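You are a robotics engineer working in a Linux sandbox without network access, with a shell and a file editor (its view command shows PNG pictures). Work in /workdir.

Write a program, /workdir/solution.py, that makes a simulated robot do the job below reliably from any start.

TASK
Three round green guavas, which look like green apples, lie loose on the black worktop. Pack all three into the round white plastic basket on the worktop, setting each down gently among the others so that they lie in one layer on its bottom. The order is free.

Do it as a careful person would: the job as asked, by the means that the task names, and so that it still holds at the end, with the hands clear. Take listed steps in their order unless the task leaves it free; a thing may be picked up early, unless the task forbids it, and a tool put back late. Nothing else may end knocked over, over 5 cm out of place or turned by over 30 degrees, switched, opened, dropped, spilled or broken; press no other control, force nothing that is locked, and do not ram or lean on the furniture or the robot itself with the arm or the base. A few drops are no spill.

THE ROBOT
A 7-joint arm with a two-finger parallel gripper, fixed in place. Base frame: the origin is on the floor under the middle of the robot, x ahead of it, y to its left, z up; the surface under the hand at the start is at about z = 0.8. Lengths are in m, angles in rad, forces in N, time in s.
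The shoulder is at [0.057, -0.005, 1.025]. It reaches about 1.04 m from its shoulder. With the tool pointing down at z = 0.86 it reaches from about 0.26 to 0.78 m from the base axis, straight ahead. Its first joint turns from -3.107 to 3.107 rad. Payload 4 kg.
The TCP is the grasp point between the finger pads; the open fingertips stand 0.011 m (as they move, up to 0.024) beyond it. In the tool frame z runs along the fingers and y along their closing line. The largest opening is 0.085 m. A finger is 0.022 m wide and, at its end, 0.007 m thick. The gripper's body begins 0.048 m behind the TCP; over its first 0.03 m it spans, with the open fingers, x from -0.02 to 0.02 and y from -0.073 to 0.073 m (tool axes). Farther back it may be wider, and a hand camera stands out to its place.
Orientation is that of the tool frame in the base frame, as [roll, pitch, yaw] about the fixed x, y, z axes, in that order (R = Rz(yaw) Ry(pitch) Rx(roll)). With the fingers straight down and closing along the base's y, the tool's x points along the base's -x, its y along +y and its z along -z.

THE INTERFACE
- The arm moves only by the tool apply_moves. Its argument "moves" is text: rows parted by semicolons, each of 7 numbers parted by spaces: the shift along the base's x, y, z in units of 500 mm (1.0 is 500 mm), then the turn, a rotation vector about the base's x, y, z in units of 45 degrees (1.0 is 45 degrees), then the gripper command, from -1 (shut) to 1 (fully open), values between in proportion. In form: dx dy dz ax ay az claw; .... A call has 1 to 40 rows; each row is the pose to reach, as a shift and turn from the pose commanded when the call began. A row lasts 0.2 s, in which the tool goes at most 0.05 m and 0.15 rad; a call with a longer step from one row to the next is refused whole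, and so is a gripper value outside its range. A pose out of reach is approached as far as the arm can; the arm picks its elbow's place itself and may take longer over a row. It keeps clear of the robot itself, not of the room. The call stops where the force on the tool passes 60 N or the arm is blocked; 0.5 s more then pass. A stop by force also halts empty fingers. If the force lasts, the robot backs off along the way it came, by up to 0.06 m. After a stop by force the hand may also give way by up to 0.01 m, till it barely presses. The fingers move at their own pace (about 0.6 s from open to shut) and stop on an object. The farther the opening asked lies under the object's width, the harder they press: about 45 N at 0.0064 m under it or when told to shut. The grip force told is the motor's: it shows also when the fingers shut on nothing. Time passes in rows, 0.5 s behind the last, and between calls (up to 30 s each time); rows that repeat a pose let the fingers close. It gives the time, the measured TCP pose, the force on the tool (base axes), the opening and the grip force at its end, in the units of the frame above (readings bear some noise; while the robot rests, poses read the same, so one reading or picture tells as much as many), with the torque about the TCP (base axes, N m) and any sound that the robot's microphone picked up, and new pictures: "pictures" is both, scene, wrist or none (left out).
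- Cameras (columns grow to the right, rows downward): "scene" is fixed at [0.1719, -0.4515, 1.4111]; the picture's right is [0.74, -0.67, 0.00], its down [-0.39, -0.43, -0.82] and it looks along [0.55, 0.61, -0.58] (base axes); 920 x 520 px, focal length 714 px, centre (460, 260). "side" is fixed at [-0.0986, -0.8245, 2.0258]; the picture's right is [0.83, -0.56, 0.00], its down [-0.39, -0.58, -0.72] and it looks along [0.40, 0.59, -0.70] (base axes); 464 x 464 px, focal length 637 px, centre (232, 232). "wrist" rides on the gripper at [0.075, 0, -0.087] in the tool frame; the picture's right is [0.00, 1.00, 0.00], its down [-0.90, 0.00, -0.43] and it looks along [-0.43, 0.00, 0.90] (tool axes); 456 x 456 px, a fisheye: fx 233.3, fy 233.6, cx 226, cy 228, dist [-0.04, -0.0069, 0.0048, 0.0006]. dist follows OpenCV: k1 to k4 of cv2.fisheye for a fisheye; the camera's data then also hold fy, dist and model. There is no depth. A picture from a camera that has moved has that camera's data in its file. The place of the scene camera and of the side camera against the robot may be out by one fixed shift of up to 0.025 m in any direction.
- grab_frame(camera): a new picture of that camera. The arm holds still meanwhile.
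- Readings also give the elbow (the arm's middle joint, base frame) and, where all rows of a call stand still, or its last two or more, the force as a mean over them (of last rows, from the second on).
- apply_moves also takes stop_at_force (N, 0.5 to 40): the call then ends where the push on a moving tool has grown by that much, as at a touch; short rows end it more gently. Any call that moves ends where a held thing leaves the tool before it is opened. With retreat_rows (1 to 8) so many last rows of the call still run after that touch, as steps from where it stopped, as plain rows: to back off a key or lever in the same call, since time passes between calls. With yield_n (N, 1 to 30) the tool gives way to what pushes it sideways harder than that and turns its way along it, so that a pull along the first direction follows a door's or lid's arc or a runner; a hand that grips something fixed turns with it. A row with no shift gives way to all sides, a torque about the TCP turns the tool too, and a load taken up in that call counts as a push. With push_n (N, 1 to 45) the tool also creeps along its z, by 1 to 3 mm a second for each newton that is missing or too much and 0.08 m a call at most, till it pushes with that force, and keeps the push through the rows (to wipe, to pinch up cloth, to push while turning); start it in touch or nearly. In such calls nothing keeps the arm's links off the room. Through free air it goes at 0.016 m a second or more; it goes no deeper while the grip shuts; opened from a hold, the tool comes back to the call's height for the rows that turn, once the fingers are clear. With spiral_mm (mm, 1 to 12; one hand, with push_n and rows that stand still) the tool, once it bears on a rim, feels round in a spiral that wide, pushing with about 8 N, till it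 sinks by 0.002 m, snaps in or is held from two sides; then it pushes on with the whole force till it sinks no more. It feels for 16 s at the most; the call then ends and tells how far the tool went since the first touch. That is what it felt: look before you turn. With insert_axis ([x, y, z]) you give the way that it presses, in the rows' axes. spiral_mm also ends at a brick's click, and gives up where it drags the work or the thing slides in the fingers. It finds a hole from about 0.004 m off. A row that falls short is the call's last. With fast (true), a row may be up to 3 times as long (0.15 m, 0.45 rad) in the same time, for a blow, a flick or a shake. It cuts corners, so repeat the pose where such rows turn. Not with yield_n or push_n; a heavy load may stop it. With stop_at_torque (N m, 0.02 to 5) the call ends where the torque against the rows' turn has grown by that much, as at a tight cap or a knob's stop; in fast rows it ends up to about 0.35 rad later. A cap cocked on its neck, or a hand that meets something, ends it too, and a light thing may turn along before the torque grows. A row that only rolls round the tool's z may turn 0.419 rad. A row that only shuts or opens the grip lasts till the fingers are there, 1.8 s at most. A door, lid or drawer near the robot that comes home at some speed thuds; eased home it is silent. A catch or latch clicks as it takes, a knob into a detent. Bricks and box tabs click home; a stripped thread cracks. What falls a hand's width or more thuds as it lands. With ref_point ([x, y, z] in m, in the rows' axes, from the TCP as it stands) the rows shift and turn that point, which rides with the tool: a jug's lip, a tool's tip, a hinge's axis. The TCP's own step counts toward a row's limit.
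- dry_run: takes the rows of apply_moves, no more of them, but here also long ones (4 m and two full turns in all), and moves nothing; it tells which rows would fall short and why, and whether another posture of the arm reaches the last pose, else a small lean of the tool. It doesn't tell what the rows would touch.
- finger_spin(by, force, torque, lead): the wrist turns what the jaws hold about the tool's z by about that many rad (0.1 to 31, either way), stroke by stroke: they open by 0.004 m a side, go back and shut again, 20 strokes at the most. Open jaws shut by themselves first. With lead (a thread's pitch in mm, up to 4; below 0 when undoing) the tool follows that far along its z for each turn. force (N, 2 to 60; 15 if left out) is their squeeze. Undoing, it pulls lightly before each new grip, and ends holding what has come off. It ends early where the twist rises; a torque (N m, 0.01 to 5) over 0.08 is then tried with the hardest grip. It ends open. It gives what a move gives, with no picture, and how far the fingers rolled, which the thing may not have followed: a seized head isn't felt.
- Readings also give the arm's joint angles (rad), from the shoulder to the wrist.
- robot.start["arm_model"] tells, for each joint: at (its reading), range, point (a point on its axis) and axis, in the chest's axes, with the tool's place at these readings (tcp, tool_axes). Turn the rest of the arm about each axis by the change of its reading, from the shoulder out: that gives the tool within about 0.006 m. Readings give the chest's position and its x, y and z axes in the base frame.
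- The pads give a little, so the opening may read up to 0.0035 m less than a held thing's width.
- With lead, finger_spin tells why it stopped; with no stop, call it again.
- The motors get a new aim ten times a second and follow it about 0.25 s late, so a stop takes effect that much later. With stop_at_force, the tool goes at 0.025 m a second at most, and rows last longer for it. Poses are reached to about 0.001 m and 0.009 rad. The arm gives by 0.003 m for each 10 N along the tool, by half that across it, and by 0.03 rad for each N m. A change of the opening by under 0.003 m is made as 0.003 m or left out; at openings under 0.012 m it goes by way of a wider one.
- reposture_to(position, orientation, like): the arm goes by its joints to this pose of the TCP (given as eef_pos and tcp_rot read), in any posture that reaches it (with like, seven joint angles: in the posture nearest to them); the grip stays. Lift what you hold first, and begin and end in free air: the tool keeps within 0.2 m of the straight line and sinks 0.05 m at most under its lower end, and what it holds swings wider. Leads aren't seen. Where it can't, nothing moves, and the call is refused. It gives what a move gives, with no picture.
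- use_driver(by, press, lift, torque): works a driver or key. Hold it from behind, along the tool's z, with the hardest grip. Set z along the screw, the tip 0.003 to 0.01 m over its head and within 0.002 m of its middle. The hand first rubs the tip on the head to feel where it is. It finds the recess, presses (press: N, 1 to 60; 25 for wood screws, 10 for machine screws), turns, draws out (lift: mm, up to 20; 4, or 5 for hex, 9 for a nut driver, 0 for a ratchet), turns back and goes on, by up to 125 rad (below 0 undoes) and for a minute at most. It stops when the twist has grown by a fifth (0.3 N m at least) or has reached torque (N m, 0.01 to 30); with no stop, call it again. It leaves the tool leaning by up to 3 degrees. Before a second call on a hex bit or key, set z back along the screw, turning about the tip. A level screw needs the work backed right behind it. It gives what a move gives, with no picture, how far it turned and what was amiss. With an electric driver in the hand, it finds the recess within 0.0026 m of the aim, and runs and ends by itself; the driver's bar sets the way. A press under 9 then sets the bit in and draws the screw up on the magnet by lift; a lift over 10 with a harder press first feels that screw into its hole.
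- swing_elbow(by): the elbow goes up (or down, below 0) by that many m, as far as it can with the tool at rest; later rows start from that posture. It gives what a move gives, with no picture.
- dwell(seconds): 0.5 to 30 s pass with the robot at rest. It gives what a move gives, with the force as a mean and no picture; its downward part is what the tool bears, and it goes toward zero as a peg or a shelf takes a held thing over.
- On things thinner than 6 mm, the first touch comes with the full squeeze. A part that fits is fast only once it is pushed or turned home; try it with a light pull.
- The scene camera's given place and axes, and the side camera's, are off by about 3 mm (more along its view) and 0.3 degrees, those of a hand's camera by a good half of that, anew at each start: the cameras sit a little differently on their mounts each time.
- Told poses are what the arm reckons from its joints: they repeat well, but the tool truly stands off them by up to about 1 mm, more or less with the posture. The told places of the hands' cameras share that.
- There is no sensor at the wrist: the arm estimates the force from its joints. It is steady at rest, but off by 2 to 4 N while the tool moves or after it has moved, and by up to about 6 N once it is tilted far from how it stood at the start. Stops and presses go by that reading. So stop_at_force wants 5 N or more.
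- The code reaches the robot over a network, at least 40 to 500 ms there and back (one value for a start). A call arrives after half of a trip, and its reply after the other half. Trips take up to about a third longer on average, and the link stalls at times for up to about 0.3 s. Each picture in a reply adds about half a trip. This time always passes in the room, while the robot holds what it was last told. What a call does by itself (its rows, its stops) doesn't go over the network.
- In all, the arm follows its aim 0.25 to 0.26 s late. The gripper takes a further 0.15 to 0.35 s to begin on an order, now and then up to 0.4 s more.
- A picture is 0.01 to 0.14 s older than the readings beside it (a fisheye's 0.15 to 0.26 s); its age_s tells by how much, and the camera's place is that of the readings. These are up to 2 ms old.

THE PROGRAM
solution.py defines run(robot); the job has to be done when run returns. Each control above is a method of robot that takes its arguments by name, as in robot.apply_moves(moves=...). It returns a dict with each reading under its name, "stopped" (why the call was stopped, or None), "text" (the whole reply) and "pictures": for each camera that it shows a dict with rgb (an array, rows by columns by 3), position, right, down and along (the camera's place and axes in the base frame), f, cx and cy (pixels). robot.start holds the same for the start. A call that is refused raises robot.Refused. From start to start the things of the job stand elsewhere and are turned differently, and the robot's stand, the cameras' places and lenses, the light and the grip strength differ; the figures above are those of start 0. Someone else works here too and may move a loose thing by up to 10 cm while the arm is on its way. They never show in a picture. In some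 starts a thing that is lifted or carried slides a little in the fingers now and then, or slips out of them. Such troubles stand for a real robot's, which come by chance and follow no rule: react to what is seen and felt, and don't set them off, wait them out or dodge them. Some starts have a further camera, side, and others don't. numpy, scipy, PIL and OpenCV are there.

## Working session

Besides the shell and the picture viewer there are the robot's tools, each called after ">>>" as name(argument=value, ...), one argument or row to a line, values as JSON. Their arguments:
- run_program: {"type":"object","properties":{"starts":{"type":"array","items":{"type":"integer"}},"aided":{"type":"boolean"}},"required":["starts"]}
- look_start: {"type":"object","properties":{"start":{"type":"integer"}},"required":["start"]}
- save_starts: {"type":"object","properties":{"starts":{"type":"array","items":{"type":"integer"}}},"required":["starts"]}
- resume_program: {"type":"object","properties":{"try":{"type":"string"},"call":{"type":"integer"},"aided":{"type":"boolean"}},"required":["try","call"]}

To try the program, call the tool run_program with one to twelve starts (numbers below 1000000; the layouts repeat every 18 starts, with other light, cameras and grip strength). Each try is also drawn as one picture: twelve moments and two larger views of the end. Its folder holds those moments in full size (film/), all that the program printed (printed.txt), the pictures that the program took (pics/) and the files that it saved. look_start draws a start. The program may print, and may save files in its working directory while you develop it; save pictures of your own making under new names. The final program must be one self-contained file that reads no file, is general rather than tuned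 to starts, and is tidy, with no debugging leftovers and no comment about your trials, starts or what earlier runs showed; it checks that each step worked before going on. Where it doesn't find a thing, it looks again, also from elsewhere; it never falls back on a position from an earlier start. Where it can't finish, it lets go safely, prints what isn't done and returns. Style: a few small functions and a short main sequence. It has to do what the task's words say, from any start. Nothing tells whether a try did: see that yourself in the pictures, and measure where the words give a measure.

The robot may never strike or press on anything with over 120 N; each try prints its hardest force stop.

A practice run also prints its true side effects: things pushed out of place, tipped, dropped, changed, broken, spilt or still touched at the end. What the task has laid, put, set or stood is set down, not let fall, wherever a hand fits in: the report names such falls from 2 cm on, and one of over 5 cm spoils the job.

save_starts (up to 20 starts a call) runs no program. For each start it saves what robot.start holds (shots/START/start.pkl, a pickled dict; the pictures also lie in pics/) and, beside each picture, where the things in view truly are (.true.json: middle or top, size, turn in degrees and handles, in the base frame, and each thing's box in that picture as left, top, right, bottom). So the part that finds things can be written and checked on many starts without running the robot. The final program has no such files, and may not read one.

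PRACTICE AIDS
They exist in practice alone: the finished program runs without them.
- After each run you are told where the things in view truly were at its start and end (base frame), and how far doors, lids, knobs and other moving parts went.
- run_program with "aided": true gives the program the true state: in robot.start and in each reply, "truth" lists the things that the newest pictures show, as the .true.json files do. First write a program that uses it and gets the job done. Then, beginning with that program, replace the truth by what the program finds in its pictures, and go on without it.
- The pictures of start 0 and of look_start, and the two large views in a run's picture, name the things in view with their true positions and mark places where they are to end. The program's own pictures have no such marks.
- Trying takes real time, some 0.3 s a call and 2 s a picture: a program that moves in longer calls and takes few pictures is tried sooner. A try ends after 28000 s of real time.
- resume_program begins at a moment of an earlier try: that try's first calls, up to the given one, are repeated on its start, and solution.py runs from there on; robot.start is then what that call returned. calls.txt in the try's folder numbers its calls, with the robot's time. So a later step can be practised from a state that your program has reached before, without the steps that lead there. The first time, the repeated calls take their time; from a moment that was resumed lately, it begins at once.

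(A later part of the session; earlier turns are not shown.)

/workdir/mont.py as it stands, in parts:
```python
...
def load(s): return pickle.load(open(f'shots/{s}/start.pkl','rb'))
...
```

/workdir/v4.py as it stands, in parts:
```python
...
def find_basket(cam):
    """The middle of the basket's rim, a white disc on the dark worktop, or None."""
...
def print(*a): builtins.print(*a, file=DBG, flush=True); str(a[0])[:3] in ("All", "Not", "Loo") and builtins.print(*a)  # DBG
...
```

>>> run_program(
  starts=[18,19,20,24,25,26,27,28,29,30,31,32],
)

```text
start 18: the program ran to its end; ended at 166 s after 108 calls; force stops 0; side effects: none; picture: runs/030_start18/film.png
truly, at the start (base frame, m): guava middle [0.663, -0.178, 0.835], turned -71.0 degrees; guava basket top [0.841, 0.071, 0.804], turned -135.0 degrees; guava middle [0.632, -0.006, 0.833], turned -124.0 degrees; guava middle [0.464, 0.199, 0.835], turned -84.0 degrees; second ring key middle [0.491, 0.272, 0.806], slid to -0.0 (shut 0.0, open 0.002); hob plus key middle [0.407, 0.357, 0.806], slid to -0.0 (shut 0.0, open 0.002); hob power key middle [0.364, 0.4, 0.806], slid to -0.0 (shut 0.0, open 0.002); hob minus key middle [0.322, 0.442, 0.806], slid to -0.0 (shut 0.0, open 0.002); bag of greens middle [0.795, 0.345, 0.893]
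truly, at the end (base frame, m): guava middle [0.86, 0.111, 0.839], turned -90.0 degrees; guava basket top [0.841, 0.071, 0.804], turned -135.0 degrees; guava middle [0.878, 0.033, 0.837], turned -32.0 degrees; guava middle [0.798, 0.059, 0.839], turned -76.0 degrees; plastic basket middle [0.841, 0.071, 0.83], turned -135.0 degrees; sugar jar lid middle [0.983, 0.184, 0.944], turned -85.0 degrees; pepper jar lid middle [0.936, -0.118, 0.944], turned -100.0 degrees; salt jar lid middle [1.008, -0.035, 0.944], turned -60.0 degrees; sugar jar middle [0.983, 0.184, 0.874], turned -85.0 degrees; pepper jar middle [0.936, -0.118, 0.874], turned -100.0 degrees; salt jar middle [1.008, -0.035, 0.874], turned -60.0 degrees; fish sauce bottle middle [1.054, 0.099, 0.934], turned -95.0 degrees; bag of greens middle [0.795, 0.345, 0.893]; fish sauce bottle cap middle [1.054, 0.099, 1.063], turned -95.0 degrees; fried shallots jar middle [0.974, 0.288, 0.88], turned -75.0 degrees; net of ginger middle [0.982, 0.297, 1.061], turned -45.0 degrees
truly, parts that move: second ring key slides from 0 (shut) to 2 (open) mm: -0 at the start, -0 to -0 on the way, -0 at the end; hob plus key slides from 0 (shut) to 2 (open) mm: -0 at the start, -0 to -0 on the way, -0 at the end; hob power key slides from 0 (shut) to 2 (open) mm: -0 at the start, -0 to -0 on the way, -0 at the end; hob minus key slides from 0 (shut) to 2 (open) mm: -0 at the start, -0 to -0 on the way, -0 at the end; flask carrying handle turns from -130 (shut) to 0 (open) degrees: 0 at the start, 0 to 0 on the way, 0 at the end; first ring key slides from 0 (shut) to 2 (open) mm: -0 at the start, -0 to -0 on the way, -0 at the end; kettle switch turns from 0 (shut) to 14 (open) degrees: 0 at the start, 0 to 0 on the way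, 0 at the end
All three guavas lie on the basket's bottom.

start 19: the program ran to its end; ended at 173 s after 114 calls; force stops 0; side effects: none; picture: runs/030_start19/film.png
truly, at the start (base frame, m): guava middle [0.615, -0.087, 0.835], turned 95.0 degrees; guava basket top [0.771, 0.071, 0.804], turned -135.0 degrees; guava middle [0.489, 0.066, 0.833], turned 108.0 degrees; guava middle [0.314, 0.225, 0.835], turned -131.0 degrees; flask carrying handle middle [0.756, -0.346, 1.027], turned to 0.0 degrees (shut -130.0, open 0.0); plastic bowl middle [0.743, -0.247, 0.827], turned -135.0 degrees; vacuum flask middle [0.818, -0.36, 0.972], turned -120.0 degrees; flask stopper middle [0.833, -0.369, 1.154], turned -120.0 degrees; pepper jar lid middle [0.865, -0.118, 0.944], turned -100.0 degrees; pepper jar middle [0.865, -0.118, 0.874], turned -100.0 degrees; tap spout middle [0.54, -0.659, 1.049], turned to -50.0 degrees (shut -50.0, open 55.0)
truly, at the end (base frame, m): guava middle [0.801, 0.034, 0.839], turned 144.0 degrees; guava basket top [0.771, 0.071, 0.804], turned -135.0 degrees; guava middle [0.785, 0.114, 0.837], turned 74.0 degrees; guava middle [0.728, 0.054, 0.839], turned 113.0 degrees; plastic basket middle [0.771, 0.071, 0.83], turned -135.0 degrees; sugar jar lid middle [0.912, 0.184, 0.944], turned -85.0 degrees; pepper jar lid middle [0.865, -0.118, 0.944], turned -100.0 degrees; salt jar lid middle [0.938, -0.035, 0.944], turned -60.0 degrees; sugar jar middle [0.912, 0.184, 0.874], turned -85.0 degrees; pepper jar middle [0.865, -0.118, 0.874], turned -100.0 degrees; salt jar middle [0.938, -0.035, 0.874], turned -60.0 degrees; fish sauce bottle middle [0.983, 0.099, 0.934], turned -95.0 degrees; bag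 of greens middle [0.724, 0.345, 0.893]; fried shallots jar middle [0.903, 0.288, 0.88], turned -75.0 degrees; sealed still water bottle middle [1.018, 0.007, 0.935], turned -95.0 degrees; net of ginger middle [0.911, 0.297, 1.061], turned -45.0 degrees
truly, parts that move: flask carrying handle turns from -130 (shut) to 0 (open) degrees: 0 at the start, 0 to 0 on the way, 0 at the end; tap spout turns from -50 (shut) to 55 (open) degrees: -50 at the start, -50 to -50 on the way, -50 at the end; second ring key slides from 0 (shut) to 2 (open) mm: -0 at the start, -0 to -0 on the way, -0 at the end; hob plus key slides from 0 (shut) to 2 (open) mm: -0 at the start, -0 to -0 on the way, -0 at the end; hob power key slides from 0 (shut) to 2 (open) mm: -0 at the start, -0 to -0 on the way, -0 at the end; hob minus key slides from 0 (shut) to 2 (open) mm: -0 at the start, -0 to -0 on the way, -0 at the end; first ring key slides from 0 (shut) to 2 (open) mm: -0 at the start, -0 to -0 on the way, -0 at the end; kettle switch turns from 0 (shut) to 14 (open) degrees: 0 at the start, 0 to 0 on the way, 0 at the end
All three guavas lie on the basket's bottom.

start 20: the program ran to its end; ended at 184 s after 114 calls; force stops 0; side effects: none; picture: runs/030_start20/film.png
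truly, at the start (base frame, m): guava middle [0.594, -0.185, 0.835], turned 73.0 degrees; guava basket top [0.771, 0.071, 0.804], turned -135.0 degrees; guava middle [0.574, -0.006, 0.833], turned 145.0 degrees; guava middle [0.393, 0.17, 0.835], turned -63.0 degrees; second ring key middle [0.421, 0.272, 0.806], slid to -0.0 (shut 0.0, open 0.002); hob plus key middle [0.336, 0.357, 0.806], slid to -0.0 (shut 0.0, open 0.002); hob power key middle [0.293, 0.4, 0.806], slid to -0.0 (shut 0.0, open 0.002); hob minus key middle [0.251, 0.442, 0.806], slid to -0.0 (shut 0.0, open 0.002); bag of greens middle [0.724, 0.345, 0.893]; first ring key middle [0.166, 0.527, 0.806], slid to -0.0 (shut 0.0, open 0.002); bag of dried onions middle [0.516, 0.124, 1.46], turned -135.0 degrees; kettle switch middle [0.32, 0.638, 0.844], turned to 0.0 degrees (shut 0.0, open 14.0)
truly, at the end (base frame, m): guava middle [0.758, 0.131, 0.834], turned 64.0 degrees; guava basket top [0.771, 0.071, 0.804], turned -135.0 degrees; guava middle [0.802, 0.033, 0.837], turned 166.0 degrees; guava middle [0.735, 0.061, 0.839], turned -63.0 degrees; plastic basket middle [0.771, 0.071, 0.83], turned -135.0 degrees; sugar jar lid middle [0.912, 0.184, 0.944], turned -85.0 degrees; pepper jar lid middle [0.865, -0.118, 0.944], turned -100.0 degrees; salt jar lid middle [0.938, -0.035, 0.944], turned -60.0 degrees; sugar jar middle [0.912, 0.184, 0.874], turned -85.0 degrees; pepper jar middle [0.865, -0.118, 0.874], turned -100.0 degrees; salt jar middle [0.938, -0.035, 0.874], turned -60.0 degrees; bag of greens middle [0.724, 0.345, 0.893]; fish sauce bottle middle [0.983, 0.099, 0.934], turned -95.0 degrees; fish sauce bottle cap middle [0.983, 0.099, 1.063], turned -95.0 degrees; fried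 shallots jar middle [0.903, 0.288, 0.88], turned -75.0 degrees; net of ginger middle [0.911, 0.297, 1.061], turned -45.0 degrees
truly, parts that move: second ring key slides from 0 (shut) to 2 (open) mm: -0 at the start, -0 to -0 on the way, -0 at the end; hob plus key slides from 0 (shut) to 2 (open) mm: -0 at the start, -0 to -0 on the way, -0 at the end; hob power key slides from 0 (shut) to 2 (open) mm: -0 at the start, -0 to -0 on the way, -0 at the end; hob minus key slides from 0 (shut) to 2 (open) mm: -0 at the start, -0 to -0 on the way, -0 at the end; first ring key slides from 0 (shut) to 2 (open) mm: -0 at the start, -0 to -0 on the way, -0 at the end; kettle switch turns from 0 (shut) to 14 (open) degrees: 0 at the start, 0 to 0 on the way, 0 at the end; flask carrying handle turns from -130 (shut) to 0 (open) degrees: 0 at the start, 0 to 0 on the way, 0 at the end
All three guavas lie on the basket's bottom.

start 24: the program ran to its end; ended at 180 s after 114 calls; force stops 0; side effects: none; picture: runs/030_start24/film.png
truly, at the start (base frame, m): guava middle [0.572, -0.107, 0.835], turned 29.0 degrees; guava basket top [0.771, 0.071, 0.804], turned -135.0 degrees; guava middle [0.488, 0.061, 0.833], turned 157.0 degrees; guava middle [0.346, 0.176, 0.835], turned 139.0 degrees; flask carrying handle middle [0.756, -0.346, 1.027], turned to 0.0 degrees (shut -130.0, open 0.0); plastic bowl middle [0.743, -0.247, 0.827], turned -135.0 degrees; tap spout middle [0.54, -0.659, 1.049], turned to -50.0 degrees (shut -50.0, open 55.0)
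truly, at the end (base frame, m): guava middle [0.795, 0.032, 0.839], turned 155.0 degrees; guava basket top [0.771, 0.071, 0.804], turned -135.0 degrees; guava middle [0.791, 0.112, 0.837], turned 69.0 degrees; guava middle [0.718, 0.065, 0.839], turned 112.0 degrees; plastic basket middle [0.771, 0.071, 0.83], turned -135.0 degrees; sugar jar lid middle [0.912, 0.184, 0.944], turned -85.0 degrees; pepper jar lid middle [0.865, -0.118, 0.944], turned -100.0 degrees; salt jar lid middle [0.938, -0.035, 0.944], turned -60.0 degrees; sugar jar middle [0.912, 0.184, 0.874], turned -85.0 degrees; pepper jar middle [0.865, -0.118, 0.874], turned -100.0 degrees; salt jar middle [0.938, -0.035, 0.874], turned -60.0 degrees; fish sauce bottle middle [0.983, 0.099, 0.934], turned -95.0 degrees; bag of greens middle [0.724, 0.345, 0.893]; fish sauce bottle cap middle [0.983, 0.099, 1.063], turned -95.0 degrees; fried shallots jar middle [0.903, 0.288, 0.88], turned -75.0 degrees; net of ginger middle [0.911, 0.297, 1.061], turned -45.0 degrees
truly, parts that move: flask carrying handle turns from -130 (shut) to 0 (open) degrees: 0 at the start, 0 to 0 on the way, 0 at the end; tap spout turns from -50 (shut) to 55 (open) degrees: -50 at the start, -50 to -50 on the way, -50 at the end; tap lever turns from 0 (shut) to 50 (open) degrees: 0 at the start, 0 to 0 on the way, 0 at the end; second ring key slides from 0 (shut) to 2 (open) mm: -0 at the start, -0 to -0 on the way, -0 at the end; hob plus key slides from 0 (shut) to 2 (open) mm: -0 at the start, -0 to -0 on the way, -0 at the end; hob power key slides from 0 (shut) to 2 (open) mm: -0 at the start, -0 to -0 on the way, -0 at the end; hob minus key slides from 0 (shut) to 2 (open) mm: -0 at the start, -0 to -0 on the way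, -0 at the end; first ring key slides from 0 (shut) to 2 (open) mm: -0 at the start, -0 to -0 on the way, -0 at the end
All three guavas lie on the basket's bottom.

start 25: the program ran to its end; ended at 160 s after 110 calls; force stops 0; side effects: none; picture: runs/030_start25/film.png
truly, at the start (base frame, m): guava middle [0.582, -0.09, 0.835], turned 142.0 degrees; guava basket top [0.735, 0.035, 0.804], turned -135.0 degrees; guava middle [0.523, -0.178, 0.833], turned 70.0 degrees; guava middle [0.308, 0.168, 0.835], turned -98.0 degrees; flask carrying handle middle [0.721, -0.381, 1.027], turned to 0.0 degrees (shut -130.0, open 0.0); plastic bowl middle [0.707, -0.283, 0.827], turned -135.0 degrees; bag of dried onions middle [0.481, 0.088, 1.46], turned -135.0 degrees; pepper jar lid middle [0.829, -0.153, 0.944], turned -100.0 degrees; plastic basket middle [0.735, 0.035, 0.83], turned -135.0 degrees; flask stopper middle [0.798, -0.404, 1.154], turned -120.0 degrees
truly, at the end (base frame, m): guava middle [0.766, -0.004, 0.839], turned 144.0 degrees; guava basket top [0.735, 0.036, 0.804], turned -135.0 degrees; guava middle [0.751, 0.082, 0.837], turned 64.0 degrees; guava middle [0.694, 0.027, 0.839], turned -77.0 degrees; plastic basket middle [0.735, 0.036, 0.83], turned -135.0 degrees; sugar jar lid middle [0.877, 0.149, 0.944], turned -85.0 degrees; pepper jar lid middle [0.829, -0.153, 0.944], turned -100.0 degrees; sugar jar middle [0.877, 0.149, 0.874], turned -85.0 degrees; salt jar lid middle [0.902, -0.071, 0.944], turned -60.0 degrees; pepper jar middle [0.829, -0.153, 0.874], turned -100.0 degrees; salt jar middle [0.902, -0.071, 0.874], turned -60.0 degrees; bag of greens middle [0.689, 0.31, 0.893]; fish sauce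 bottle middle [0.948, 0.064, 0.934], turned -95.0 degrees; fish sauce bottle cap middle [0.948, 0.064, 1.063], turned -95.0 degrees; fried shallots jar middle [0.868, 0.253, 0.88], turned -75.0 degrees; net of ginger middle [0.876, 0.261, 1.061], turned -45.0 degrees
truly, parts that move: flask carrying handle turns from -130 (shut) to 0 (open) degrees: 0 at the start, 0 to 0 on the way, 0 at the end; second ring key slides from 0 (shut) to 2 (open) mm: -0 at the start, -0 to -0 on the way, -0 at the end; hob plus key slides from 0 (shut) to 2 (open) mm: -0 at the start, -0 to -0 on the way, -0 at the end; hob power key slides from 0 (shut) to 2 (open) mm: -0 at the start, -0 to -0 on the way, -0 at the end; hob minus key slides from 0 (shut) to 2 (open) mm: -0 at the start, -0 to -0 on the way, -0 at the end; first ring key slides from 0 (shut) to 2 (open) mm: -0 at the start, -0 to -0 on the way, -0 at the end; kettle switch turns from 0 (shut) to 14 (open) degrees: 0 at the start, 0 to 0 on the way, 0 at the end
All three guavas lie on the basket's bottom.

start 26: the program ran to its end; ended at 175 s after 90 calls; force stops 0; side effects: none; picture: runs/030_start26/film.png
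truly, at the start (base frame, m): guava middle [0.559, -0.148, 0.835], turned 16.0 degrees; guava basket top [0.735, 0.035, 0.804], turned -135.0 degrees; guava middle [0.433, -0.211, 0.833], turned -84.0 degrees; guava middle [0.301, 0.159, 0.835], turned 32.0 degrees; second ring key middle [0.385, 0.237, 0.806], slid to -0.0 (shut 0.0, open 0.002); hob plus key middle [0.3, 0.322, 0.806], slid to -0.0 (shut 0.0, open 0.002); hob power key middle [0.258, 0.364, 0.806], slid to -0.0 (shut 0.0, open 0.002); bag of greens middle [0.689, 0.31, 0.893]; plastic basket middle [0.735, 0.035, 0.83], turned -135.0 degrees; hob minus key middle [0.216, 0.407, 0.806], slid to -0.0 (shut 0.0, open 0.002); bag of dried onions middle [0.481, 0.088, 1.46], turned -135.0 degrees
truly, at the end (base frame, m): guava middle [0.727, 0.097, 0.834], turned 64.0 degrees; guava basket top [0.735, 0.035, 0.804], turned -135.0 degrees; guava middle [0.434, -0.21, 0.833], turned -84.0 degrees; guava middle [0.301, 0.159, 0.835], turned 32.0 degrees; plastic bowl middle [0.707, -0.283, 0.827], turned -135.0 degrees; flask carrying handle middle [0.721, -0.381, 1.027], turned to 0.0 degrees (shut -130.0, open 0.0); pepper jar lid middle [0.829, -0.153, 0.944], turned -100.0 degrees; plastic basket middle [0.735, 0.035, 0.83], turned -135.0 degrees; pepper jar middle [0.829, -0.153, 0.874], turned -100.0 degrees
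truly, parts that move: second ring key slides from 0 (shut) to 2 (open) mm: -0 at the start, -0 to -0 on the way, -0 at the end; hob plus key slides from 0 (shut) to 2 (open) mm: -0 at the start, -0 to -0 on the way, -0 at the end; hob power key slides from 0 (shut) to 2 (open) mm: -0 at the start, -0 to -0 on the way, -0 at the end; hob minus key slides from 0 (shut) to 2 (open) mm: -0 at the start, -0 to -0 on the way, -0 at the end; flask carrying handle turns from -130 (shut) to 0 (open) degrees: 0 at the start, 0 to 0 on the way, 0 at the end; kettle switch turns from 0 (shut) to 14 (open) degrees: 0 at the start, 0 to 0 on the way, 0 at the end; first ring key slides from 0 (shut) to 2 (open) mm: -0 at the start, -0 to -0 on the way, -0 at the end
Not all guavas are packed: no free place was reached in the basket

start 27: the program ran to its end; ended at 168 s after 114 calls; force stops 0; side effects: none; picture: runs/030_start27/film.png
truly, at the start (base frame, m): guava middle [0.613, -0.075, 0.835], turned -73.0 degrees; guava basket top [0.771, 0.071, 0.804], turned -135.0 degrees; guava middle [0.535, 0.01, 0.833], turned -96.0 degrees; guava middle [0.45, 0.108, 0.835], turned -8.0 degrees; second ring key middle [0.421, 0.272, 0.806], slid to -0.0 (shut 0.0, open 0.002); hob plus key middle [0.336, 0.357, 0.806], slid to -0.0 (shut 0.0, open 0.002); bag of dried onions middle [0.516, 0.124, 1.46], turned -135.0 degrees; hob power key middle [0.293, 0.4, 0.806], slid to -0.0 (shut 0.0, open 0.002); bag of greens middle [0.724, 0.345, 0.893]; hob minus key middle [0.251, 0.442, 0.806], slid to -0.0 (shut 0.0, open 0.002)
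truly, at the end (base frame, m): guava middle [0.789, 0.116, 0.839], turned -119.0 degrees; guava basket top [0.771, 0.071, 0.804], turned -135.0 degrees; guava middle [0.804, 0.038, 0.837], turned -8.0 degrees; guava middle [0.725, 0.07, 0.839], turned -64.0 degrees; plastic basket middle [0.771, 0.071, 0.83], turned -135.0 degrees; sugar jar lid middle [0.912, 0.184, 0.944], turned -85.0 degrees; pepper jar lid middle [0.865, -0.118, 0.944], turned -100.0 degrees; salt jar lid middle [0.938, -0.035, 0.944], turned -60.0 degrees; sugar jar middle [0.912, 0.184, 0.874], turned -85.0 degrees; pepper jar middle [0.865, -0.118, 0.874], turned -100.0 degrees; salt jar middle [0.938, -0.035, 0.874], turned -60.0 degrees; fish sauce bottle middle [0.983, 0.099, 0.934], turned -95.0 degrees; bag of greens middle [0.724, 0.345, 0.893]; fish sauce bottle cap middle [0.983, 0.099, 1.063], turned -95.0 degrees; fried shallots jar middle [0.903, 0.288, 0.88], turned -75.0 degrees; net of ginger middle [0.911, 0.297, 1.061], turned -45.0 degrees
truly, parts that move: second ring key slides from 0 (shut) to 2 (open) mm: -0 at the start, -0 to -0 on the way, -0 at the end; hob plus key slides from 0 (shut) to 2 (open) mm: -0 at the start, -0 to -0 on the way, -0 at the end; hob power key slides from 0 (shut) to 2 (open) mm: -0 at the start, -0 to -0 on the way, -0 at the end; hob minus key slides from 0 (shut) to 2 (open) mm: -0 at the start, -0 to -0 on the way, -0 at the end; first ring key slides from 0 (shut) to 2 (open) mm: -0 at the start, -0 to -0 on the way, -0 at the end; kettle switch turns from 0 (shut) to 14 (open) degrees: 0 at the start, 0 to 0 on the way, 0 at the end; flask carrying handle turns from -130 (shut) to 0 (open) degrees: 0 at the start, 0 to 0 on the way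, 0 at the end
All three guavas lie on the basket's bottom.

start 28: the program ran to its end; ended at 188 s after 114 calls; force stops 0; side effects: none; picture: runs/030_start28/film.png
truly, at the start (base frame, m): guava middle [0.521, -0.166, 0.835], turned -129.0 degrees; guava basket top [0.735, 0.035, 0.804], turned -135.0 degrees; guava middle [0.45, 0.027, 0.833], turned 69.0 degrees; guava middle [0.349, 0.166, 0.835], turned -64.0 degrees; second ring key middle [0.385, 0.237, 0.806], slid to -0.0 (shut 0.0, open 0.002); hob plus key middle [0.301, 0.322, 0.806], slid to -0.0 (shut 0.0, open 0.002); bag of dried onions middle [0.481, 0.088, 1.46], turned -135.0 degrees; plastic basket middle [0.735, 0.035, 0.83], turned -135.0 degrees; hob power key middle [0.258, 0.364, 0.806], slid to -0.0 (shut 0.0, open 0.002); bag of greens middle [0.689, 0.31, 0.893]
truly, at the end (base frame, m): guava middle [0.753, 0.078, 0.839], turned -120.0 degrees; guava middle [0.764, -0.003, 0.837], turned 163.0 degrees; guava middle [0.697, 0.027, 0.839], turned -60.0 degrees; plastic basket middle [0.735, 0.035, 0.83], turned -135.0 degrees; sugar jar lid middle [0.877, 0.148, 0.944], turned -85.0 degrees; pepper jar lid middle [0.829, -0.153, 0.944], turned -100.0 degrees; sugar jar middle [0.877, 0.148, 0.874], turned -85.0 degrees; salt jar lid middle [0.902, -0.071, 0.944], turned -60.0 degrees; pepper jar middle [0.829, -0.153, 0.874], turned -100.0 degrees; salt jar middle [0.902, -0.071, 0.874], turned -60.0 degrees; bag of greens middle [0.689, 0.31, 0.893]; fish sauce bottle middle [0.948, 0.064, 0.934], turned -95.0 degrees; fried shallots jar middle [0.868, 0.252, 0.88], turned -75.0 degrees; net of ginger middle [0.876, 0.261, 1.061], turned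 -45.0 degrees; sealed still water bottle middle [0.983, -0.028, 0.935], turned -95.0 degrees; plastic bowl middle [0.707, -0.283, 0.827], turned -135.0 degrees
truly, parts that move: second ring key slides from 0 (shut) to 2 (open) mm: -0 at the start, -0 to -0 on the way, -0 at the end; hob plus key slides from 0 (shut) to 2 (open) mm: -0 at the start, -0 to -0 on the way, -0 at the end; hob power key slides from 0 (shut) to 2 (open) mm: -0 at the start, -0 to -0 on the way, -0 at the end; hob minus key slides from 0 (shut) to 2 (open) mm: -0 at the start, -0 to -0 on the way, -0 at the end; flask carrying handle turns from -130 (shut) to 0 (open) degrees: 0 at the start, 0 to 0 on the way, 0 at the end; kettle switch turns from 0 (shut) to 14 (open) degrees: 0 at the start, 0 to 0 on the way, 0 at the end; first ring key slides from 0 (shut) to 2 (open) mm: -0 at the start, -0 to -0 on the way, -0 at the end
All three guavas lie on the basket's bottom.

start 29: the program ran to its end; ended at 171 s after 112 calls; force stops 0; side effects: none; picture: runs/030_start29/film.png
truly, at the start (base frame, m): guava middle [0.449, -0.195, 0.835], turned 45.0 degrees; guava basket top [0.735, 0.106, 0.804], turned -135.0 degrees; guava middle [0.515, 0.015, 0.833], turned -14.0 degrees; guava middle [0.33, 0.212, 0.835], turned -133.0 degrees; flask carrying handle middle [0.721, -0.311, 1.027], turned to 0.0 degrees (shut -130.0, open 0.0); tap spout middle [0.505, -0.624, 1.049], turned to -50.0 degrees (shut -50.0, open 55.0); plastic bowl middle [0.707, -0.212, 0.827], turned -135.0 degrees; tap lever middle [0.464, -0.656, 0.849], turned to 0.0 degrees (shut 0.0, open 50.0); vacuum flask middle [0.782, -0.325, 0.972], turned -120.0 degrees; flask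 stopper middle [0.798, -0.334, 1.154], turned -120.0 degrees
truly, at the end (base frame, m): guava middle [0.696, 0.094, 0.839], turned 118.0 degrees; guava basket top [0.735, 0.106, 0.804], turned -135.0 degrees; guava middle [0.768, 0.078, 0.837], turned -19.0 degrees; guava middle [0.724, 0.162, 0.838], turned 69.0 degrees; plastic basket middle [0.735, 0.106, 0.83], turned -135.0 degrees; pepper jar lid middle [0.829, -0.083, 0.944], turned -100.0 degrees; sugar jar lid middle [0.877, 0.219, 0.944], turned -85.0 degrees; salt jar lid middle [0.902, 0.0, 0.944], turned -60.0 degrees; pepper jar middle [0.829, -0.083, 0.874], turned -100.0 degrees; sugar jar middle [0.877, 0.219, 0.874], turned -85.0 degrees; salt jar middle [0.902, 0.0, 0.874], turned -60.0 degrees; fish sauce bottle middle [0.947, 0.135, 0.934], turned -95.0 degrees; bag of greens middle [0.689, 0.38, 0.893]; fried shallots jar middle [0.868, 0.323, 0.88], turned -75.0 degrees; sealed still water bottle middle [0.983, 0.043, 0.935], turned -95.0 degrees; plastic bowl middle [0.707, -0.212, 0.827], turned -135.0 degrees
truly, parts that move: flask carrying handle turns from -130 (shut) to 0 (open) degrees: 0 at the start, 0 to 0 on the way, 0 at the end; tap spout turns from -50 (shut) to 55 (open) degrees: -50 at the start, -50 to -50 on the way, -50 at the end; tap lever turns from 0 (shut) to 50 (open) degrees: 0 at the start, 0 to 0 on the way, 0 at the end; second ring key slides from 0 (shut) to 2 (open) mm: -0 at the start, -0 to -0 on the way, -0 at the end; hob plus key slides from 0 (shut) to 2 (open) mm: -0 at the start, -0 to -0 on the way, -0 at the end; hob power key slides from 0 (shut) to 2 (open) mm: -0 at the start, -0 to -0 on the way, -0 at the end; hob minus key slides from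 0 (shut) to 2 (open) mm: -0 at the start, -0 to -0 on the way, -0 at the end; first ring key slides from 0 (shut) to 2 (open) mm: -0 at the start, -0 to -0 on the way, -0 at the end
All three guavas lie on the basket's bottom.

start 30: the program ran to its end; ended at 177 s after 114 calls; force stops 0; side effects: none; picture: runs/030_start30/film.png
truly, at the start (base frame, m): guava middle [0.56, -0.122, 0.835], turned 152.0 degrees; guava basket top [0.735, 0.106, 0.804], turned -135.0 degrees; guava middle [0.478, 0.091, 0.833], turned 81.0 degrees; guava middle [0.319, 0.234, 0.835], turned 39.0 degrees; plastic basket middle [0.735, 0.106, 0.83], turned -135.0 degrees; second ring key middle [0.385, 0.308, 0.806], slid to -0.0 (shut 0.0, open 0.002); pepper jar lid middle [0.829, -0.083, 0.944], turned -100.0 degrees; bag of greens middle [0.689, 0.38, 0.893]; pepper jar middle [0.829, -0.083, 0.874], turned -100.0 degrees; plastic bowl middle [0.707, -0.212, 0.827], turned -135.0 degrees; bag of dried onions middle [0.481, 0.159, 1.46], turned -135.0 degrees; salt jar lid middle [0.902, 0.0, 0.944], turned -60.0 degrees; sugar jar lid middle [0.877, 0.219, 0.944], turned -85.0 degrees; salt jar middle [0.902, 0.0, 0.874], turned -60.0 degrees; sugar jar middle [0.877, 0.219, 0.874], turned -85.0 degrees; hob plus key middle [0.3, 0.393, 0.806], slid to -0.0 (shut 0.0, open 0.002)
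truly, at the end (base frame, m): guava middle [0.715, 0.163, 0.834], turned 74.0 degrees; guava basket top [0.735, 0.106, 0.804], turned -135.0 degrees; guava middle [0.765, 0.077, 0.837], turned 169.0 degrees; guava middle [0.698, 0.093, 0.839], turned -54.0 degrees; plastic basket middle [0.735, 0.106, 0.83], turned -135.0 degrees; pepper jar lid middle [0.829, -0.083, 0.944], turned -100.0 degrees; sugar jar lid middle [0.877, 0.219, 0.944], turned -85.0 degrees; salt jar lid middle [0.902, 0.0, 0.944], turned -60.0 degrees; sugar jar middle [0.877, 0.219, 0.874], turned -85.0 degrees; pepper jar middle [0.829, -0.083, 0.874], turned -100.0 degrees; salt jar middle [0.902, 0.0, 0.874], turned -60.0 degrees; fish sauce bottle middle [0.947, 0.135, 0.934], turned -95.0 degrees; bag of greens middle [0.689, 0.38, 0.893]; fish sauce bottle cap middle [0.947, 0.135, 1.063], turned -95.0 degrees; fried shallots jar middle [0.868, 0.323, 0.88], turned -75.0 degrees; sealed still water bottle middle [0.983, 0.043, 0.935], turned -95.0 degrees
truly, parts that move: second ring key slides from 0 (shut) to 2 (open) mm: -0 at the start, -0 to -0 on the way, -0 at the end; hob plus key slides from 0 (shut) to 2 (open) mm: -0 at the start, -0 to -0 on the way, -0 at the end; flask carrying handle turns from -130 (shut) to 0 (open) degrees: 0 at the start, 0 to 0 on the way, 0 at the end; hob power key slides from 0 (shut) to 2 (open) mm: -0 at the start, -0 to -0 on the way, -0 at the end; hob minus key slides from 0 (shut) to 2 (open) mm: -0 at the start, -0 to -0 on the way, -0 at the end; first ring key slides from 0 (shut) to 2 (open) mm: -0 at the start, -0 to -0 on the way, -0 at the end; kettle switch turns from 0 (shut) to 14 (open) degrees: 0 at the start, 0 to 0 on the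 way, 0 at the end
All three guavas lie on the basket's bottom.

start 31: the program ran to its end; ended at 172 s after 114 calls; force stops 0; side effects: none; picture: runs/030_start31/film.png
truly, at the start (base frame, m): guava middle [0.67, -0.067, 0.835], turned -80.0 degrees; guava basket top [0.806, 0.106, 0.804], turned -135.0 degrees; guava middle [0.579, 0.081, 0.833], turned 55.0 degrees; guava middle [0.318, 0.287, 0.835], turned -23.0 degrees; bag of dried onions middle [0.551, 0.159, 1.46], turned -135.0 degrees; flask carrying handle middle [0.791, -0.311, 1.027], turned to 0.0 degrees (shut -130.0, open 0.0); plastic bowl middle [0.778, -0.212, 0.827], turned -135.0 degrees; plastic basket middle [0.806, 0.106, 0.83], turned -135.0 degrees; pepper jar lid middle [0.9, -0.083, 0.944], turned -100.0 degrees; second ring key middle [0.456, 0.308, 0.806], slid to -0.0 (shut 0.0, open 0.002)
truly, at the end (base frame, m): guava middle [0.823, 0.149, 0.839], turned -119.0 degrees; guava basket top [0.806, 0.106, 0.804], turned -135.0 degrees; guava middle [0.839, 0.07, 0.837], turned 165.0 degrees; guava middle [0.762, 0.095, 0.839], turned -70.0 degrees; plastic basket middle [0.806, 0.106, 0.83], turned -135.0 degrees; pepper jar lid middle [0.9, -0.083, 0.944], turned -100.0 degrees; sugar jar lid middle [0.947, 0.219, 0.944], turned -85.0 degrees; salt jar lid middle [0.973, 0.0, 0.944], turned -60.0 degrees; pepper jar middle [0.9, -0.083, 0.874], turned -100.0 degrees; sugar jar middle [0.947, 0.219, 0.874], turned -85.0 degrees; salt jar middle [0.973, 0.0, 0.874], turned -60.0 degrees; fish sauce bottle middle [1.018, 0.135, 0.934], turned -95.0 degrees; bag of greens middle [0.759, 0.38, 0.893]; fish sauce bottle cap middle [1.018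, 0.135, 1.063], turned -95.0 degrees; fried shallots jar middle [0.938, 0.323, 0.88], turned -75.0 degrees; sealed still water bottle middle [1.054, 0.043, 0.935], turned -95.0 degrees
truly, parts that move: flask carrying handle turns from -130 (shut) to 0 (open) degrees: 0 at the start, 0 to 0 on the way, 0 at the end; second ring key slides from 0 (shut) to 2 (open) mm: -0 at the start, -0 to -0 on the way, -0 at the end; hob plus key slides from 0 (shut) to 2 (open) mm: -0 at the start, -0 to -0 on the way, -0 at the end; hob power key slides from 0 (shut) to 2 (open) mm: -0 at the start, -0 to -0 on the way, -0 at the end; hob minus key slides from 0 (shut) to 2 (open) mm: -0 at the start, -0 to -0 on the way, -0 at the end; first ring key slides from 0 (shut) to 2 (open) mm: -0 at the start, -0 to -0 on the way, -0 at the end; kettle switch turns from 0 (shut) to 14 (open) degrees: 0 at the start, 0 to 0 on the way, 0 at the end
All three guavas lie on the basket's bottom.

start 32: the program ran to its end; ended at 178 s after 114 calls; force stops 0; side effects: none; picture: runs/030_start32/film.png
truly, at the start (base frame, m): guava middle [0.629, -0.23, 0.835], turned -151.0 degrees; guava basket top [0.806, 0.036, 0.804], turned -135.0 degrees; guava middle [0.566, -0.012, 0.833], turned -176.0 degrees; guava middle [0.428, 0.148, 0.835], turned -37.0 degrees; hob power key middle [0.329, 0.364, 0.806], slid to -0.0 (shut 0.0, open 0.002); hob plus key middle [0.371, 0.322, 0.806], slid to -0.0 (shut 0.0, open 0.002); hob minus key middle [0.286, 0.407, 0.806], slid to -0.0 (shut 0.0, open 0.002); second ring key middle [0.456, 0.237, 0.806], slid to -0.0 (shut 0.0, open 0.002); first ring key middle [0.201, 0.491, 0.806], slid to -0.0 (shut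 0.0, open 0.002); kettle switch middle [0.355, 0.603, 0.844], turned to 0.0 degrees (shut 0.0, open 14.0); glass kettle middle [0.365, 0.679, 0.929], turned -97.0 degrees; kettle base middle [0.369, 0.713, 0.817], turned -97.0 degrees
truly, at the end (base frame, m): guava middle [0.823, 0.076, 0.839], turned -129.0 degrees; guava basket top [0.806, 0.035, 0.804], turned -135.0 degrees; guava middle [0.831, -0.002, 0.837], turned 166.0 degrees; guava middle [0.761, 0.031, 0.839], turned -81.0 degrees; plastic basket middle [0.806, 0.035, 0.83], turned -135.0 degrees; sugar jar lid middle [0.947, 0.149, 0.944], turned -85.0 degrees; pepper jar lid middle [0.9, -0.153, 0.944], turned -100.0 degrees; sugar jar middle [0.947, 0.149, 0.874], turned -85.0 degrees; salt jar lid middle [0.973, -0.071, 0.944], turned -60.0 degrees; pepper jar middle [0.9, -0.153, 0.874], turned -100.0 degrees; salt jar middle [0.973, -0.071, 0.874], turned -60.0 degrees; bag of greens middle [0.759, 0.31, 0.893]; fish sauce bottle middle [1.018, 0.064, 0.934], turned -95.0 degrees; fish sauce bottle cap middle [1.018, 0.064, 1.063], turned -95.0 degrees; fried shallots jar middle [0.938, 0.253, 0.88], turned -75.0 degrees; net of ginger middle [0.946, 0.261, 1.061], turned -45.0 degrees
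truly, parts that move: hob power key slides from 0 (shut) to 2 (open) mm: -0 at the start, -0 to -0 on the way, -0 at the end; hob plus key slides from 0 (shut) to 2 (open) mm: -0 at the start, -0 to -0 on the way, -0 at the end; hob minus key slides from 0 (shut) to 2 (open) mm: -0 at the start, -0 to -0 on the way, -0 at the end; second ring key slides from 0 (shut) to 2 (open) mm: -0 at the start, -0 to -0 on the way, -0 at the end; first ring key slides from 0 (shut) to 2 (open) mm: -0 at the start, -0 to -0 on the way, -0 at the end; kettle switch turns from 0 (shut) to 14 (open) degrees: 0 at the start, 0 to 0 on the way, 0 at the end; flask carrying handle turns from -130 (shut) to 0 (open) degrees: 0 at the start, 0 to 0 on the way, 0 at the end
All three guavas lie on the basket's bottom.
```

```bash
cd /workdir && cat runs/030_start26/dbg.txt | cut -c1-220 | sed -n 1,200p
```

```text
    1.5 [0.4151, 0.1386, 0.9401] [0.5, -2.2, 0.3] 0.0851 0.1  []
    3.4 [0.3635, 0.1185, 0.9393] [0.4, -1.2, -1.0] 0.0851 0.1  []
    6.4 [0.3799, -0.0606, 0.94] [0.0, 0.5, -0.4] 0.0851 0.0  []
elbow [0.1969, -0.3159, 1.2671] [-1.124, 0.972, -1.798, 2.011, 0.935, 1.497, -1.119]
    21.3 [0.52, -0.0395, 0.9699] [-0.4, -1.1, -0.2] 0.0851 0.0  []
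  basket [0.7391 0.0388 0.86  ] 0.8166666666666667
    24.7 [0.6696, 0.0342, 0.9553] [0.4, -2.5, -0.3] 0.0851 0.1  []
  basket [0.7365 0.0385 0.86  ] 0.8
INSIDE []
    28.1 [0.5198, -0.0396, 0.9696] [0.6, -2.4, 1.1] 0.0851 0.1  []
    32.5 [0.39, 0.2104, 0.9403] [-0.3, -2.6, -1.5] 0.0851 0.0  []
  loose [array([ 0.5583, -0.148 ,  0.836 ]), array([0.2996, 0.1611, 0.836 ]), array([ 0.433 , -0.2021,  0.836 ])]
    37.6 [0.5009, -0.1323, 0.9247] [1.3, -1.1, -1.7] 0.0851 0.0  []
    39.7 [0.524, -0.1247, 0.9246] [-0.8, -1.2, -0.2] 0.0851 0.0  []
    41.9 [0.5051, -0.0942, 0.9249] [-1.3, -2.8, -0.4] 0.0851 0.1  []
    44.2 [0.4681, -0.0939, 0.9251] [0.2, -0.1, -0.4] 0.0851 0.1  []
    46.5 [0.4505, -0.1248, 0.9247] [0.7, -2.1, -1.2] 0.0851 0.1  []
    48.6 [0.4689, -0.1597, 0.9247] [0.1, -1.6, -0.1] 0.0851 0.0  []
    50.9 [0.5053, -0.1568, 0.9242] [-0.6, -1.1, 0.1] 0.0851 0.0  []
  widths [77.0, 77.7, 78.2, 78.2, 77.8, 76.5, 75.7, 75.1, 74.9, 74.2, 73.5, 74.9, 75.5, 75.6, 75.6, 75.1, 74.6, 75.3]
CYCLE [ 0.5595 -0.1465  0.834 ] w 78.3 dir 8
    55.3 [0.5596, -0.147, 0.8994] [0.7, -1.7, 0.2] 0.0851 0.0  []
    60.1 [0.5587, -0.146, 0.8334] [0.0, -1.3, -1.3] 0.0851 0.0  []
ask 0.06779091641763753
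    62.6 [0.5595, -0.1461, 0.836] [-0.1, -1.5, 2.7] 0.0718 15.7  []
    64.1 [0.5591, -0.1458, 0.8459] [0.2, -0.1, -3.0] 0.071 14.6  []
    68.2 [0.6018, -0.1019, 0.9248] [0.8, -2.0, -3.7] 0.071 13.9  []
    70.8 [0.6064, 0.0308, 0.9553] [-0.3, -2.9, -1.9] 0.071 13.3  []
  basket [0.7375 0.0378 0.86  ] 0.7333333333333333
  slot [ 0.0212  0.0419 -0.02  ] point [ 0.0137  0.0411 -0.02  ] tilt 0.30 spin -55 room 0.0123 []
    75.0 [0.7517, 0.079, 0.9249] [-0.3, -2.6, -1.7] 0.071 13.7  []
  basket [0.7352 0.0362 0.86  ] 0.5833333333333334
    77.2 [0.7517, 0.0788, 0.8849] [-0.8, -1.7, -3.8] 0.071 13.9  []
    80.8 [0.7515, 0.0795, 0.8423] [-0.2, -2.0, -1.4] 0.071 13.6 stopped in row 13: the force on the tool changed by as much  []
ask 0.085
    82.6 [0.7514, 0.0793, 0.8422] [1.0, -2.1, -0.5] 0.0851 0.0  []
    84.4 [0.7361, 0.0773, 0.8913] [2.1, -0.8, -0.8] 0.0851 0.0  []
    86.1 [0.7364, 0.0775, 0.9241] [0.3, -1.8, -0.9] 0.0851 0.1  []
    89.5 [0.6663, 0.0344, 0.9557] [0.0, -1.8, -1.3] 0.0851 0.1  []
  basket [0.737 0.038 0.86 ] 0.8
INSIDE [array([-0.0082,  0.0589, -0.024 ])]
    93.1 [0.5202, -0.0399, 0.9697] [1.4, -2.4, -1.5] 0.0851 0.1  []
    97.5 [0.3906, 0.2102, 0.9403] [0.3, -0.8, -0.2] 0.0851 0.0  []
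  loose [array([0.3007, 0.1613, 0.836 ]), array([ 0.4327, -0.2038,  0.836 ])]
    102.9 [0.3795, -0.1752, 0.9242] [0.3, -2.1, -1.0] 0.0851 0.0  []
    105.1 [0.4042, -0.175, 0.9243] [-0.2, -1.8, -1.4] 0.0851 0.0  []
    107.3 [0.3858, -0.1434, 0.924] [-0.6, -2.9, 0.9] 0.0851 0.1  []
    109.6 [0.3488, -0.1423, 0.9245] [1.2, -2.1, 0.1] 0.0851 0.1  []
    111.8 [0.33, -0.175, 0.9239] [-1.5, -0.7, 0.6] 0.0851 0.0  []
    113.9 [0.3492, -0.2069, 0.9245] [-0.5, -1.4, -0.9] 0.0851 0.1  []
    116.1 [0.3856, -0.2069, 0.924] [0.2, -0.2, 0.6] 0.0851 0.0  []
  widths [68.4, 69.3, 70.0, 70.4, 71.0, 72.1, 73.1, 74.8, 76.5, 77.4, 78.5, 78.0, 76.1, 74.0, 71.8, 69.4, 68.4, 67.6]
CYCLE [ 0.4334 -0.2101  0.834 ] w 78.5 dir 70
    118.6 [0.4334, -0.2096, 0.8993] [0.1, -1.9, -1.5] 0.0851 0.2  []
    123.4 [0.4335, -0.2107, 0.8336] [1.1, -2.4, 0.2] 0.0851 0.0  []
ask 0.06796185523060154
    125.7 [0.4337, -0.2104, 0.8348] [-0.8, -2.6, 3.3] 0.071 12.9  []
    127.1 [0.4334, -0.2107, 0.8457] [0.7, -0.7, -2.5] 0.0707 11.8  []
    130.4 [0.5864, -0.0851, 0.925] [-0.1, -0.7, -2.5] 0.0707 11.4  []
    132.9 [0.6068, 0.0306, 0.9553] [-0.4, -1.2, -2.6] 0.0707 11.3  []
  basket [0.7374 0.0379 0.86  ] 0.7
  slot [ 0.0439 -0.0167 -0.02  ] point [ 0.0364 -0.0169 -0.02  ] tilt 0.30 spin -14 room 0.0148 [array([-0.0096,  0.059 , -0.024 ])]
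    136.3 [0.7738, 0.021, 0.9247] [0.7, -2.0, -2.2] 0.0707 11.4  []
  basket [0.6181 0.3899 0.86  ] 0.38333333333333336
    139.7 [0.608, 0.0301, 0.955] [0.0, -0.6, -1.5] 0.0707 11.7  []
  basket [0.7373 0.0376 0.86  ] 0.7333333333333333
  slot [ 0.0438 -0.017  -0.02  ] point [ 0.0363 -0.0172 -0.02  ] tilt 0.30 spin -14 room 0.0146 [array([-0.0092,  0.0593, -0.024 ])]
    143.2 [0.7739, 0.0205, 0.9245] [-0.3, 0.0, -1.9] 0.0707 11.3  []
  basket [0.6195 0.3909 0.86  ] 0.45
    146.5 [0.6073, 0.0303, 0.9557] [0.1, -2.5, -2.7] 0.0707 11.5  []
  basket [0.7374 0.0375 0.86  ] 0.7666666666666667
  slot [ 0.0438 -0.0171 -0.02  ] point [ 0.0363 -0.0173 -0.02  ] tilt 0.30 spin -14 room 0.0144 [array([-0.009,  0.059, -0.024])]
    150.0 [0.7736, 0.021, 0.9243] [0.0, -0.3, -3.6] 0.0707 11.4  []
  basket [0.6183 0.3849 0.86  ] 0.4
    153.3 [0.6077, 0.0295, 0.9562] [0.6, -1.8, -2.0] 0.0707 11.9  []
  basket [0.7379 0.0378 0.86  ] 0.7166666666666667
  slot [ 0.0439 -0.0167 -0.02  ] point [ 0.0364 -0.0169 -0.02  ] tilt 0.30 spin -14 room 0.0147 [array([-0.0096,  0.0589, -0.024 ])]
    156.7 [0.774, 0.0212, 0.924] [-0.2, -1.8, -2.8] 0.0707 11.5  []
  basket [0.6181 0.3858 0.86  ] 0.31666666666666665
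Not all guavas are packed: no free place was reached in the basket
    158.7 [0.7743, 0.0208, 0.9258] [-0.8, -1.9, -2.5] 0.0707 11.1  []
    163.8 [0.4335, -0.2103, 0.9251] [-0.6, -1.8, -2.3] 0.0707 12.1  []
    169.7 [0.4338, -0.2106, 0.8349] [-1.0, -1.8, -3.9] 0.0707 11.7 stopped in row 25: the force on the tool changed by as much  []
ask 0.085
    171.6 [0.4339, -0.2105, 0.835] [-0.8, -2.2, -1.8] 0.0851 0.0  []
    173.5 [0.4334, -0.2101, 0.885] [1.2, -0.7, -1.4] 0.0851 0.1  []
    175.1 [0.4331, -0.2106, 0.925] [-0.1, -2.3, -1.6] 0.0851 0.1  []
```

View /workdir/runs/030_start26/film.png

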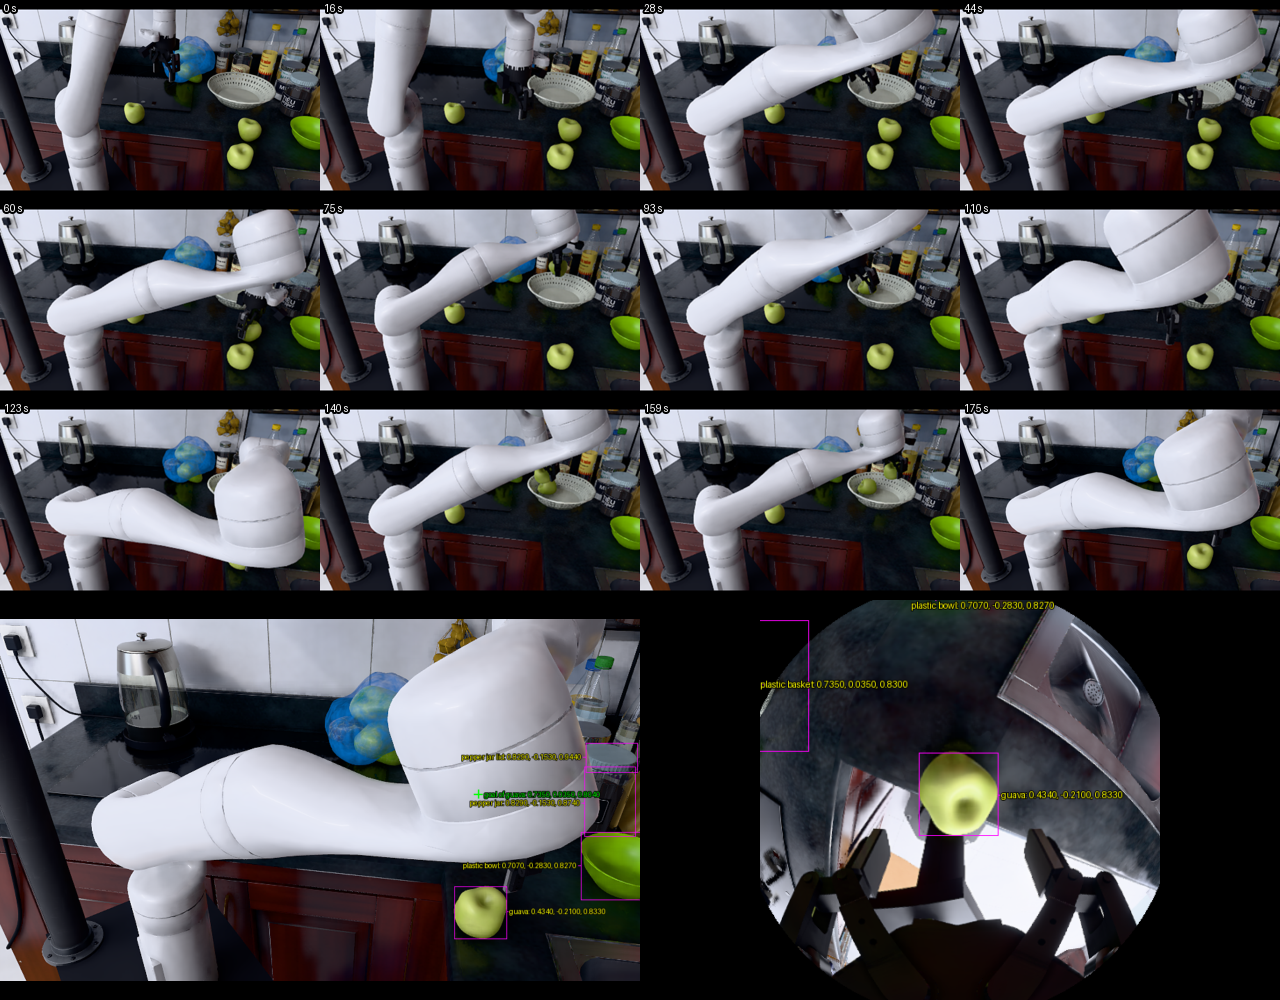

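```bash
cd /workdir && cat t_m.py; cat > t_b.py <<'EOF'
import pickle, sys, numpy as np, cv2, importlib
import v4 as S
S.print = print
L = pickle.load(open('runs/030_start26/log.pkl','rb'))
print(len(L))
ims=[]
for i in (len(L)-8, len(L)-7, len(L)-1, 13):
    st,cam = L[i]
    print(i, st['eef_pos'], S.find_basket(cam))
    ims.append(cam['rgb'])
im=np.vstack([np.hstack(ims[:2]),np.hstack(ims[2:])])
cv2.imwrite('t.png', im[...,::-1])
EOF
python t_b.py; grep -h basket runs/030_*/dbg.txt | awk '{print $NF}' | sort -n | head -30 | tr '\n' ' '
```

```text
import pickle,sys,cv2,numpy as np
from PIL import Image
d=sys.argv[1]; L=pickle.load(open(f'runs/{d}/log.pkl','rb'))
print(len(L),[ (k,round(s['time']),s['width']) for k,(s,c) in enumerate(L)])
ims=[L[int(k)][1]['rgb'] for k in sys.argv[2:]]
ims=[cv2.resize(i,(456,456)) for i in ims]
while len(ims)%3: ims.append(ims[0]*0)
Image.fromarray(np.vstack([np.hstack(ims[i:i+3]) for i in range(0,len(ims),3)])).save('t.png')
33
  basket [0.73741864 0.03789074 0.86      ] 0.7
25 [0.6068, 0.0306, 0.9553] [0.73741864 0.03789074 0.86      ]
  basket [0.6180919  0.38992912 0.86      ] 0.38333333333333336
26 [0.7738, 0.021, 0.9247] [0.6180919  0.38992912 0.86      ]
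  basket [0.61807414 0.38579166 0.86      ] 0.31666666666666665
32 [0.774, 0.0212, 0.924] None
  basket [0.73516568 0.03619173 0.86      ] 0.5833333333333334
13 [0.7517, 0.079, 0.9249] [0.73516568 0.03619173 0.86      ]
basket bottom. bottom. bottom. bottom. bottom. bottom. bottom. bottom. bottom. bottom. bottom. 0.31666666666666665 0.38333333333333336 0.4 0.45 0.5666666666666667 0.5833333333333334 0.6 0.6 0.6166666666666667 0.6166666666666667 0.6166666666666667 0.6166666666666667 0.6166666666666667 0.6333333333333333 0.6333333333333333 0.6333333333333333 0.6333333333333333 0.6333333333333333 
```

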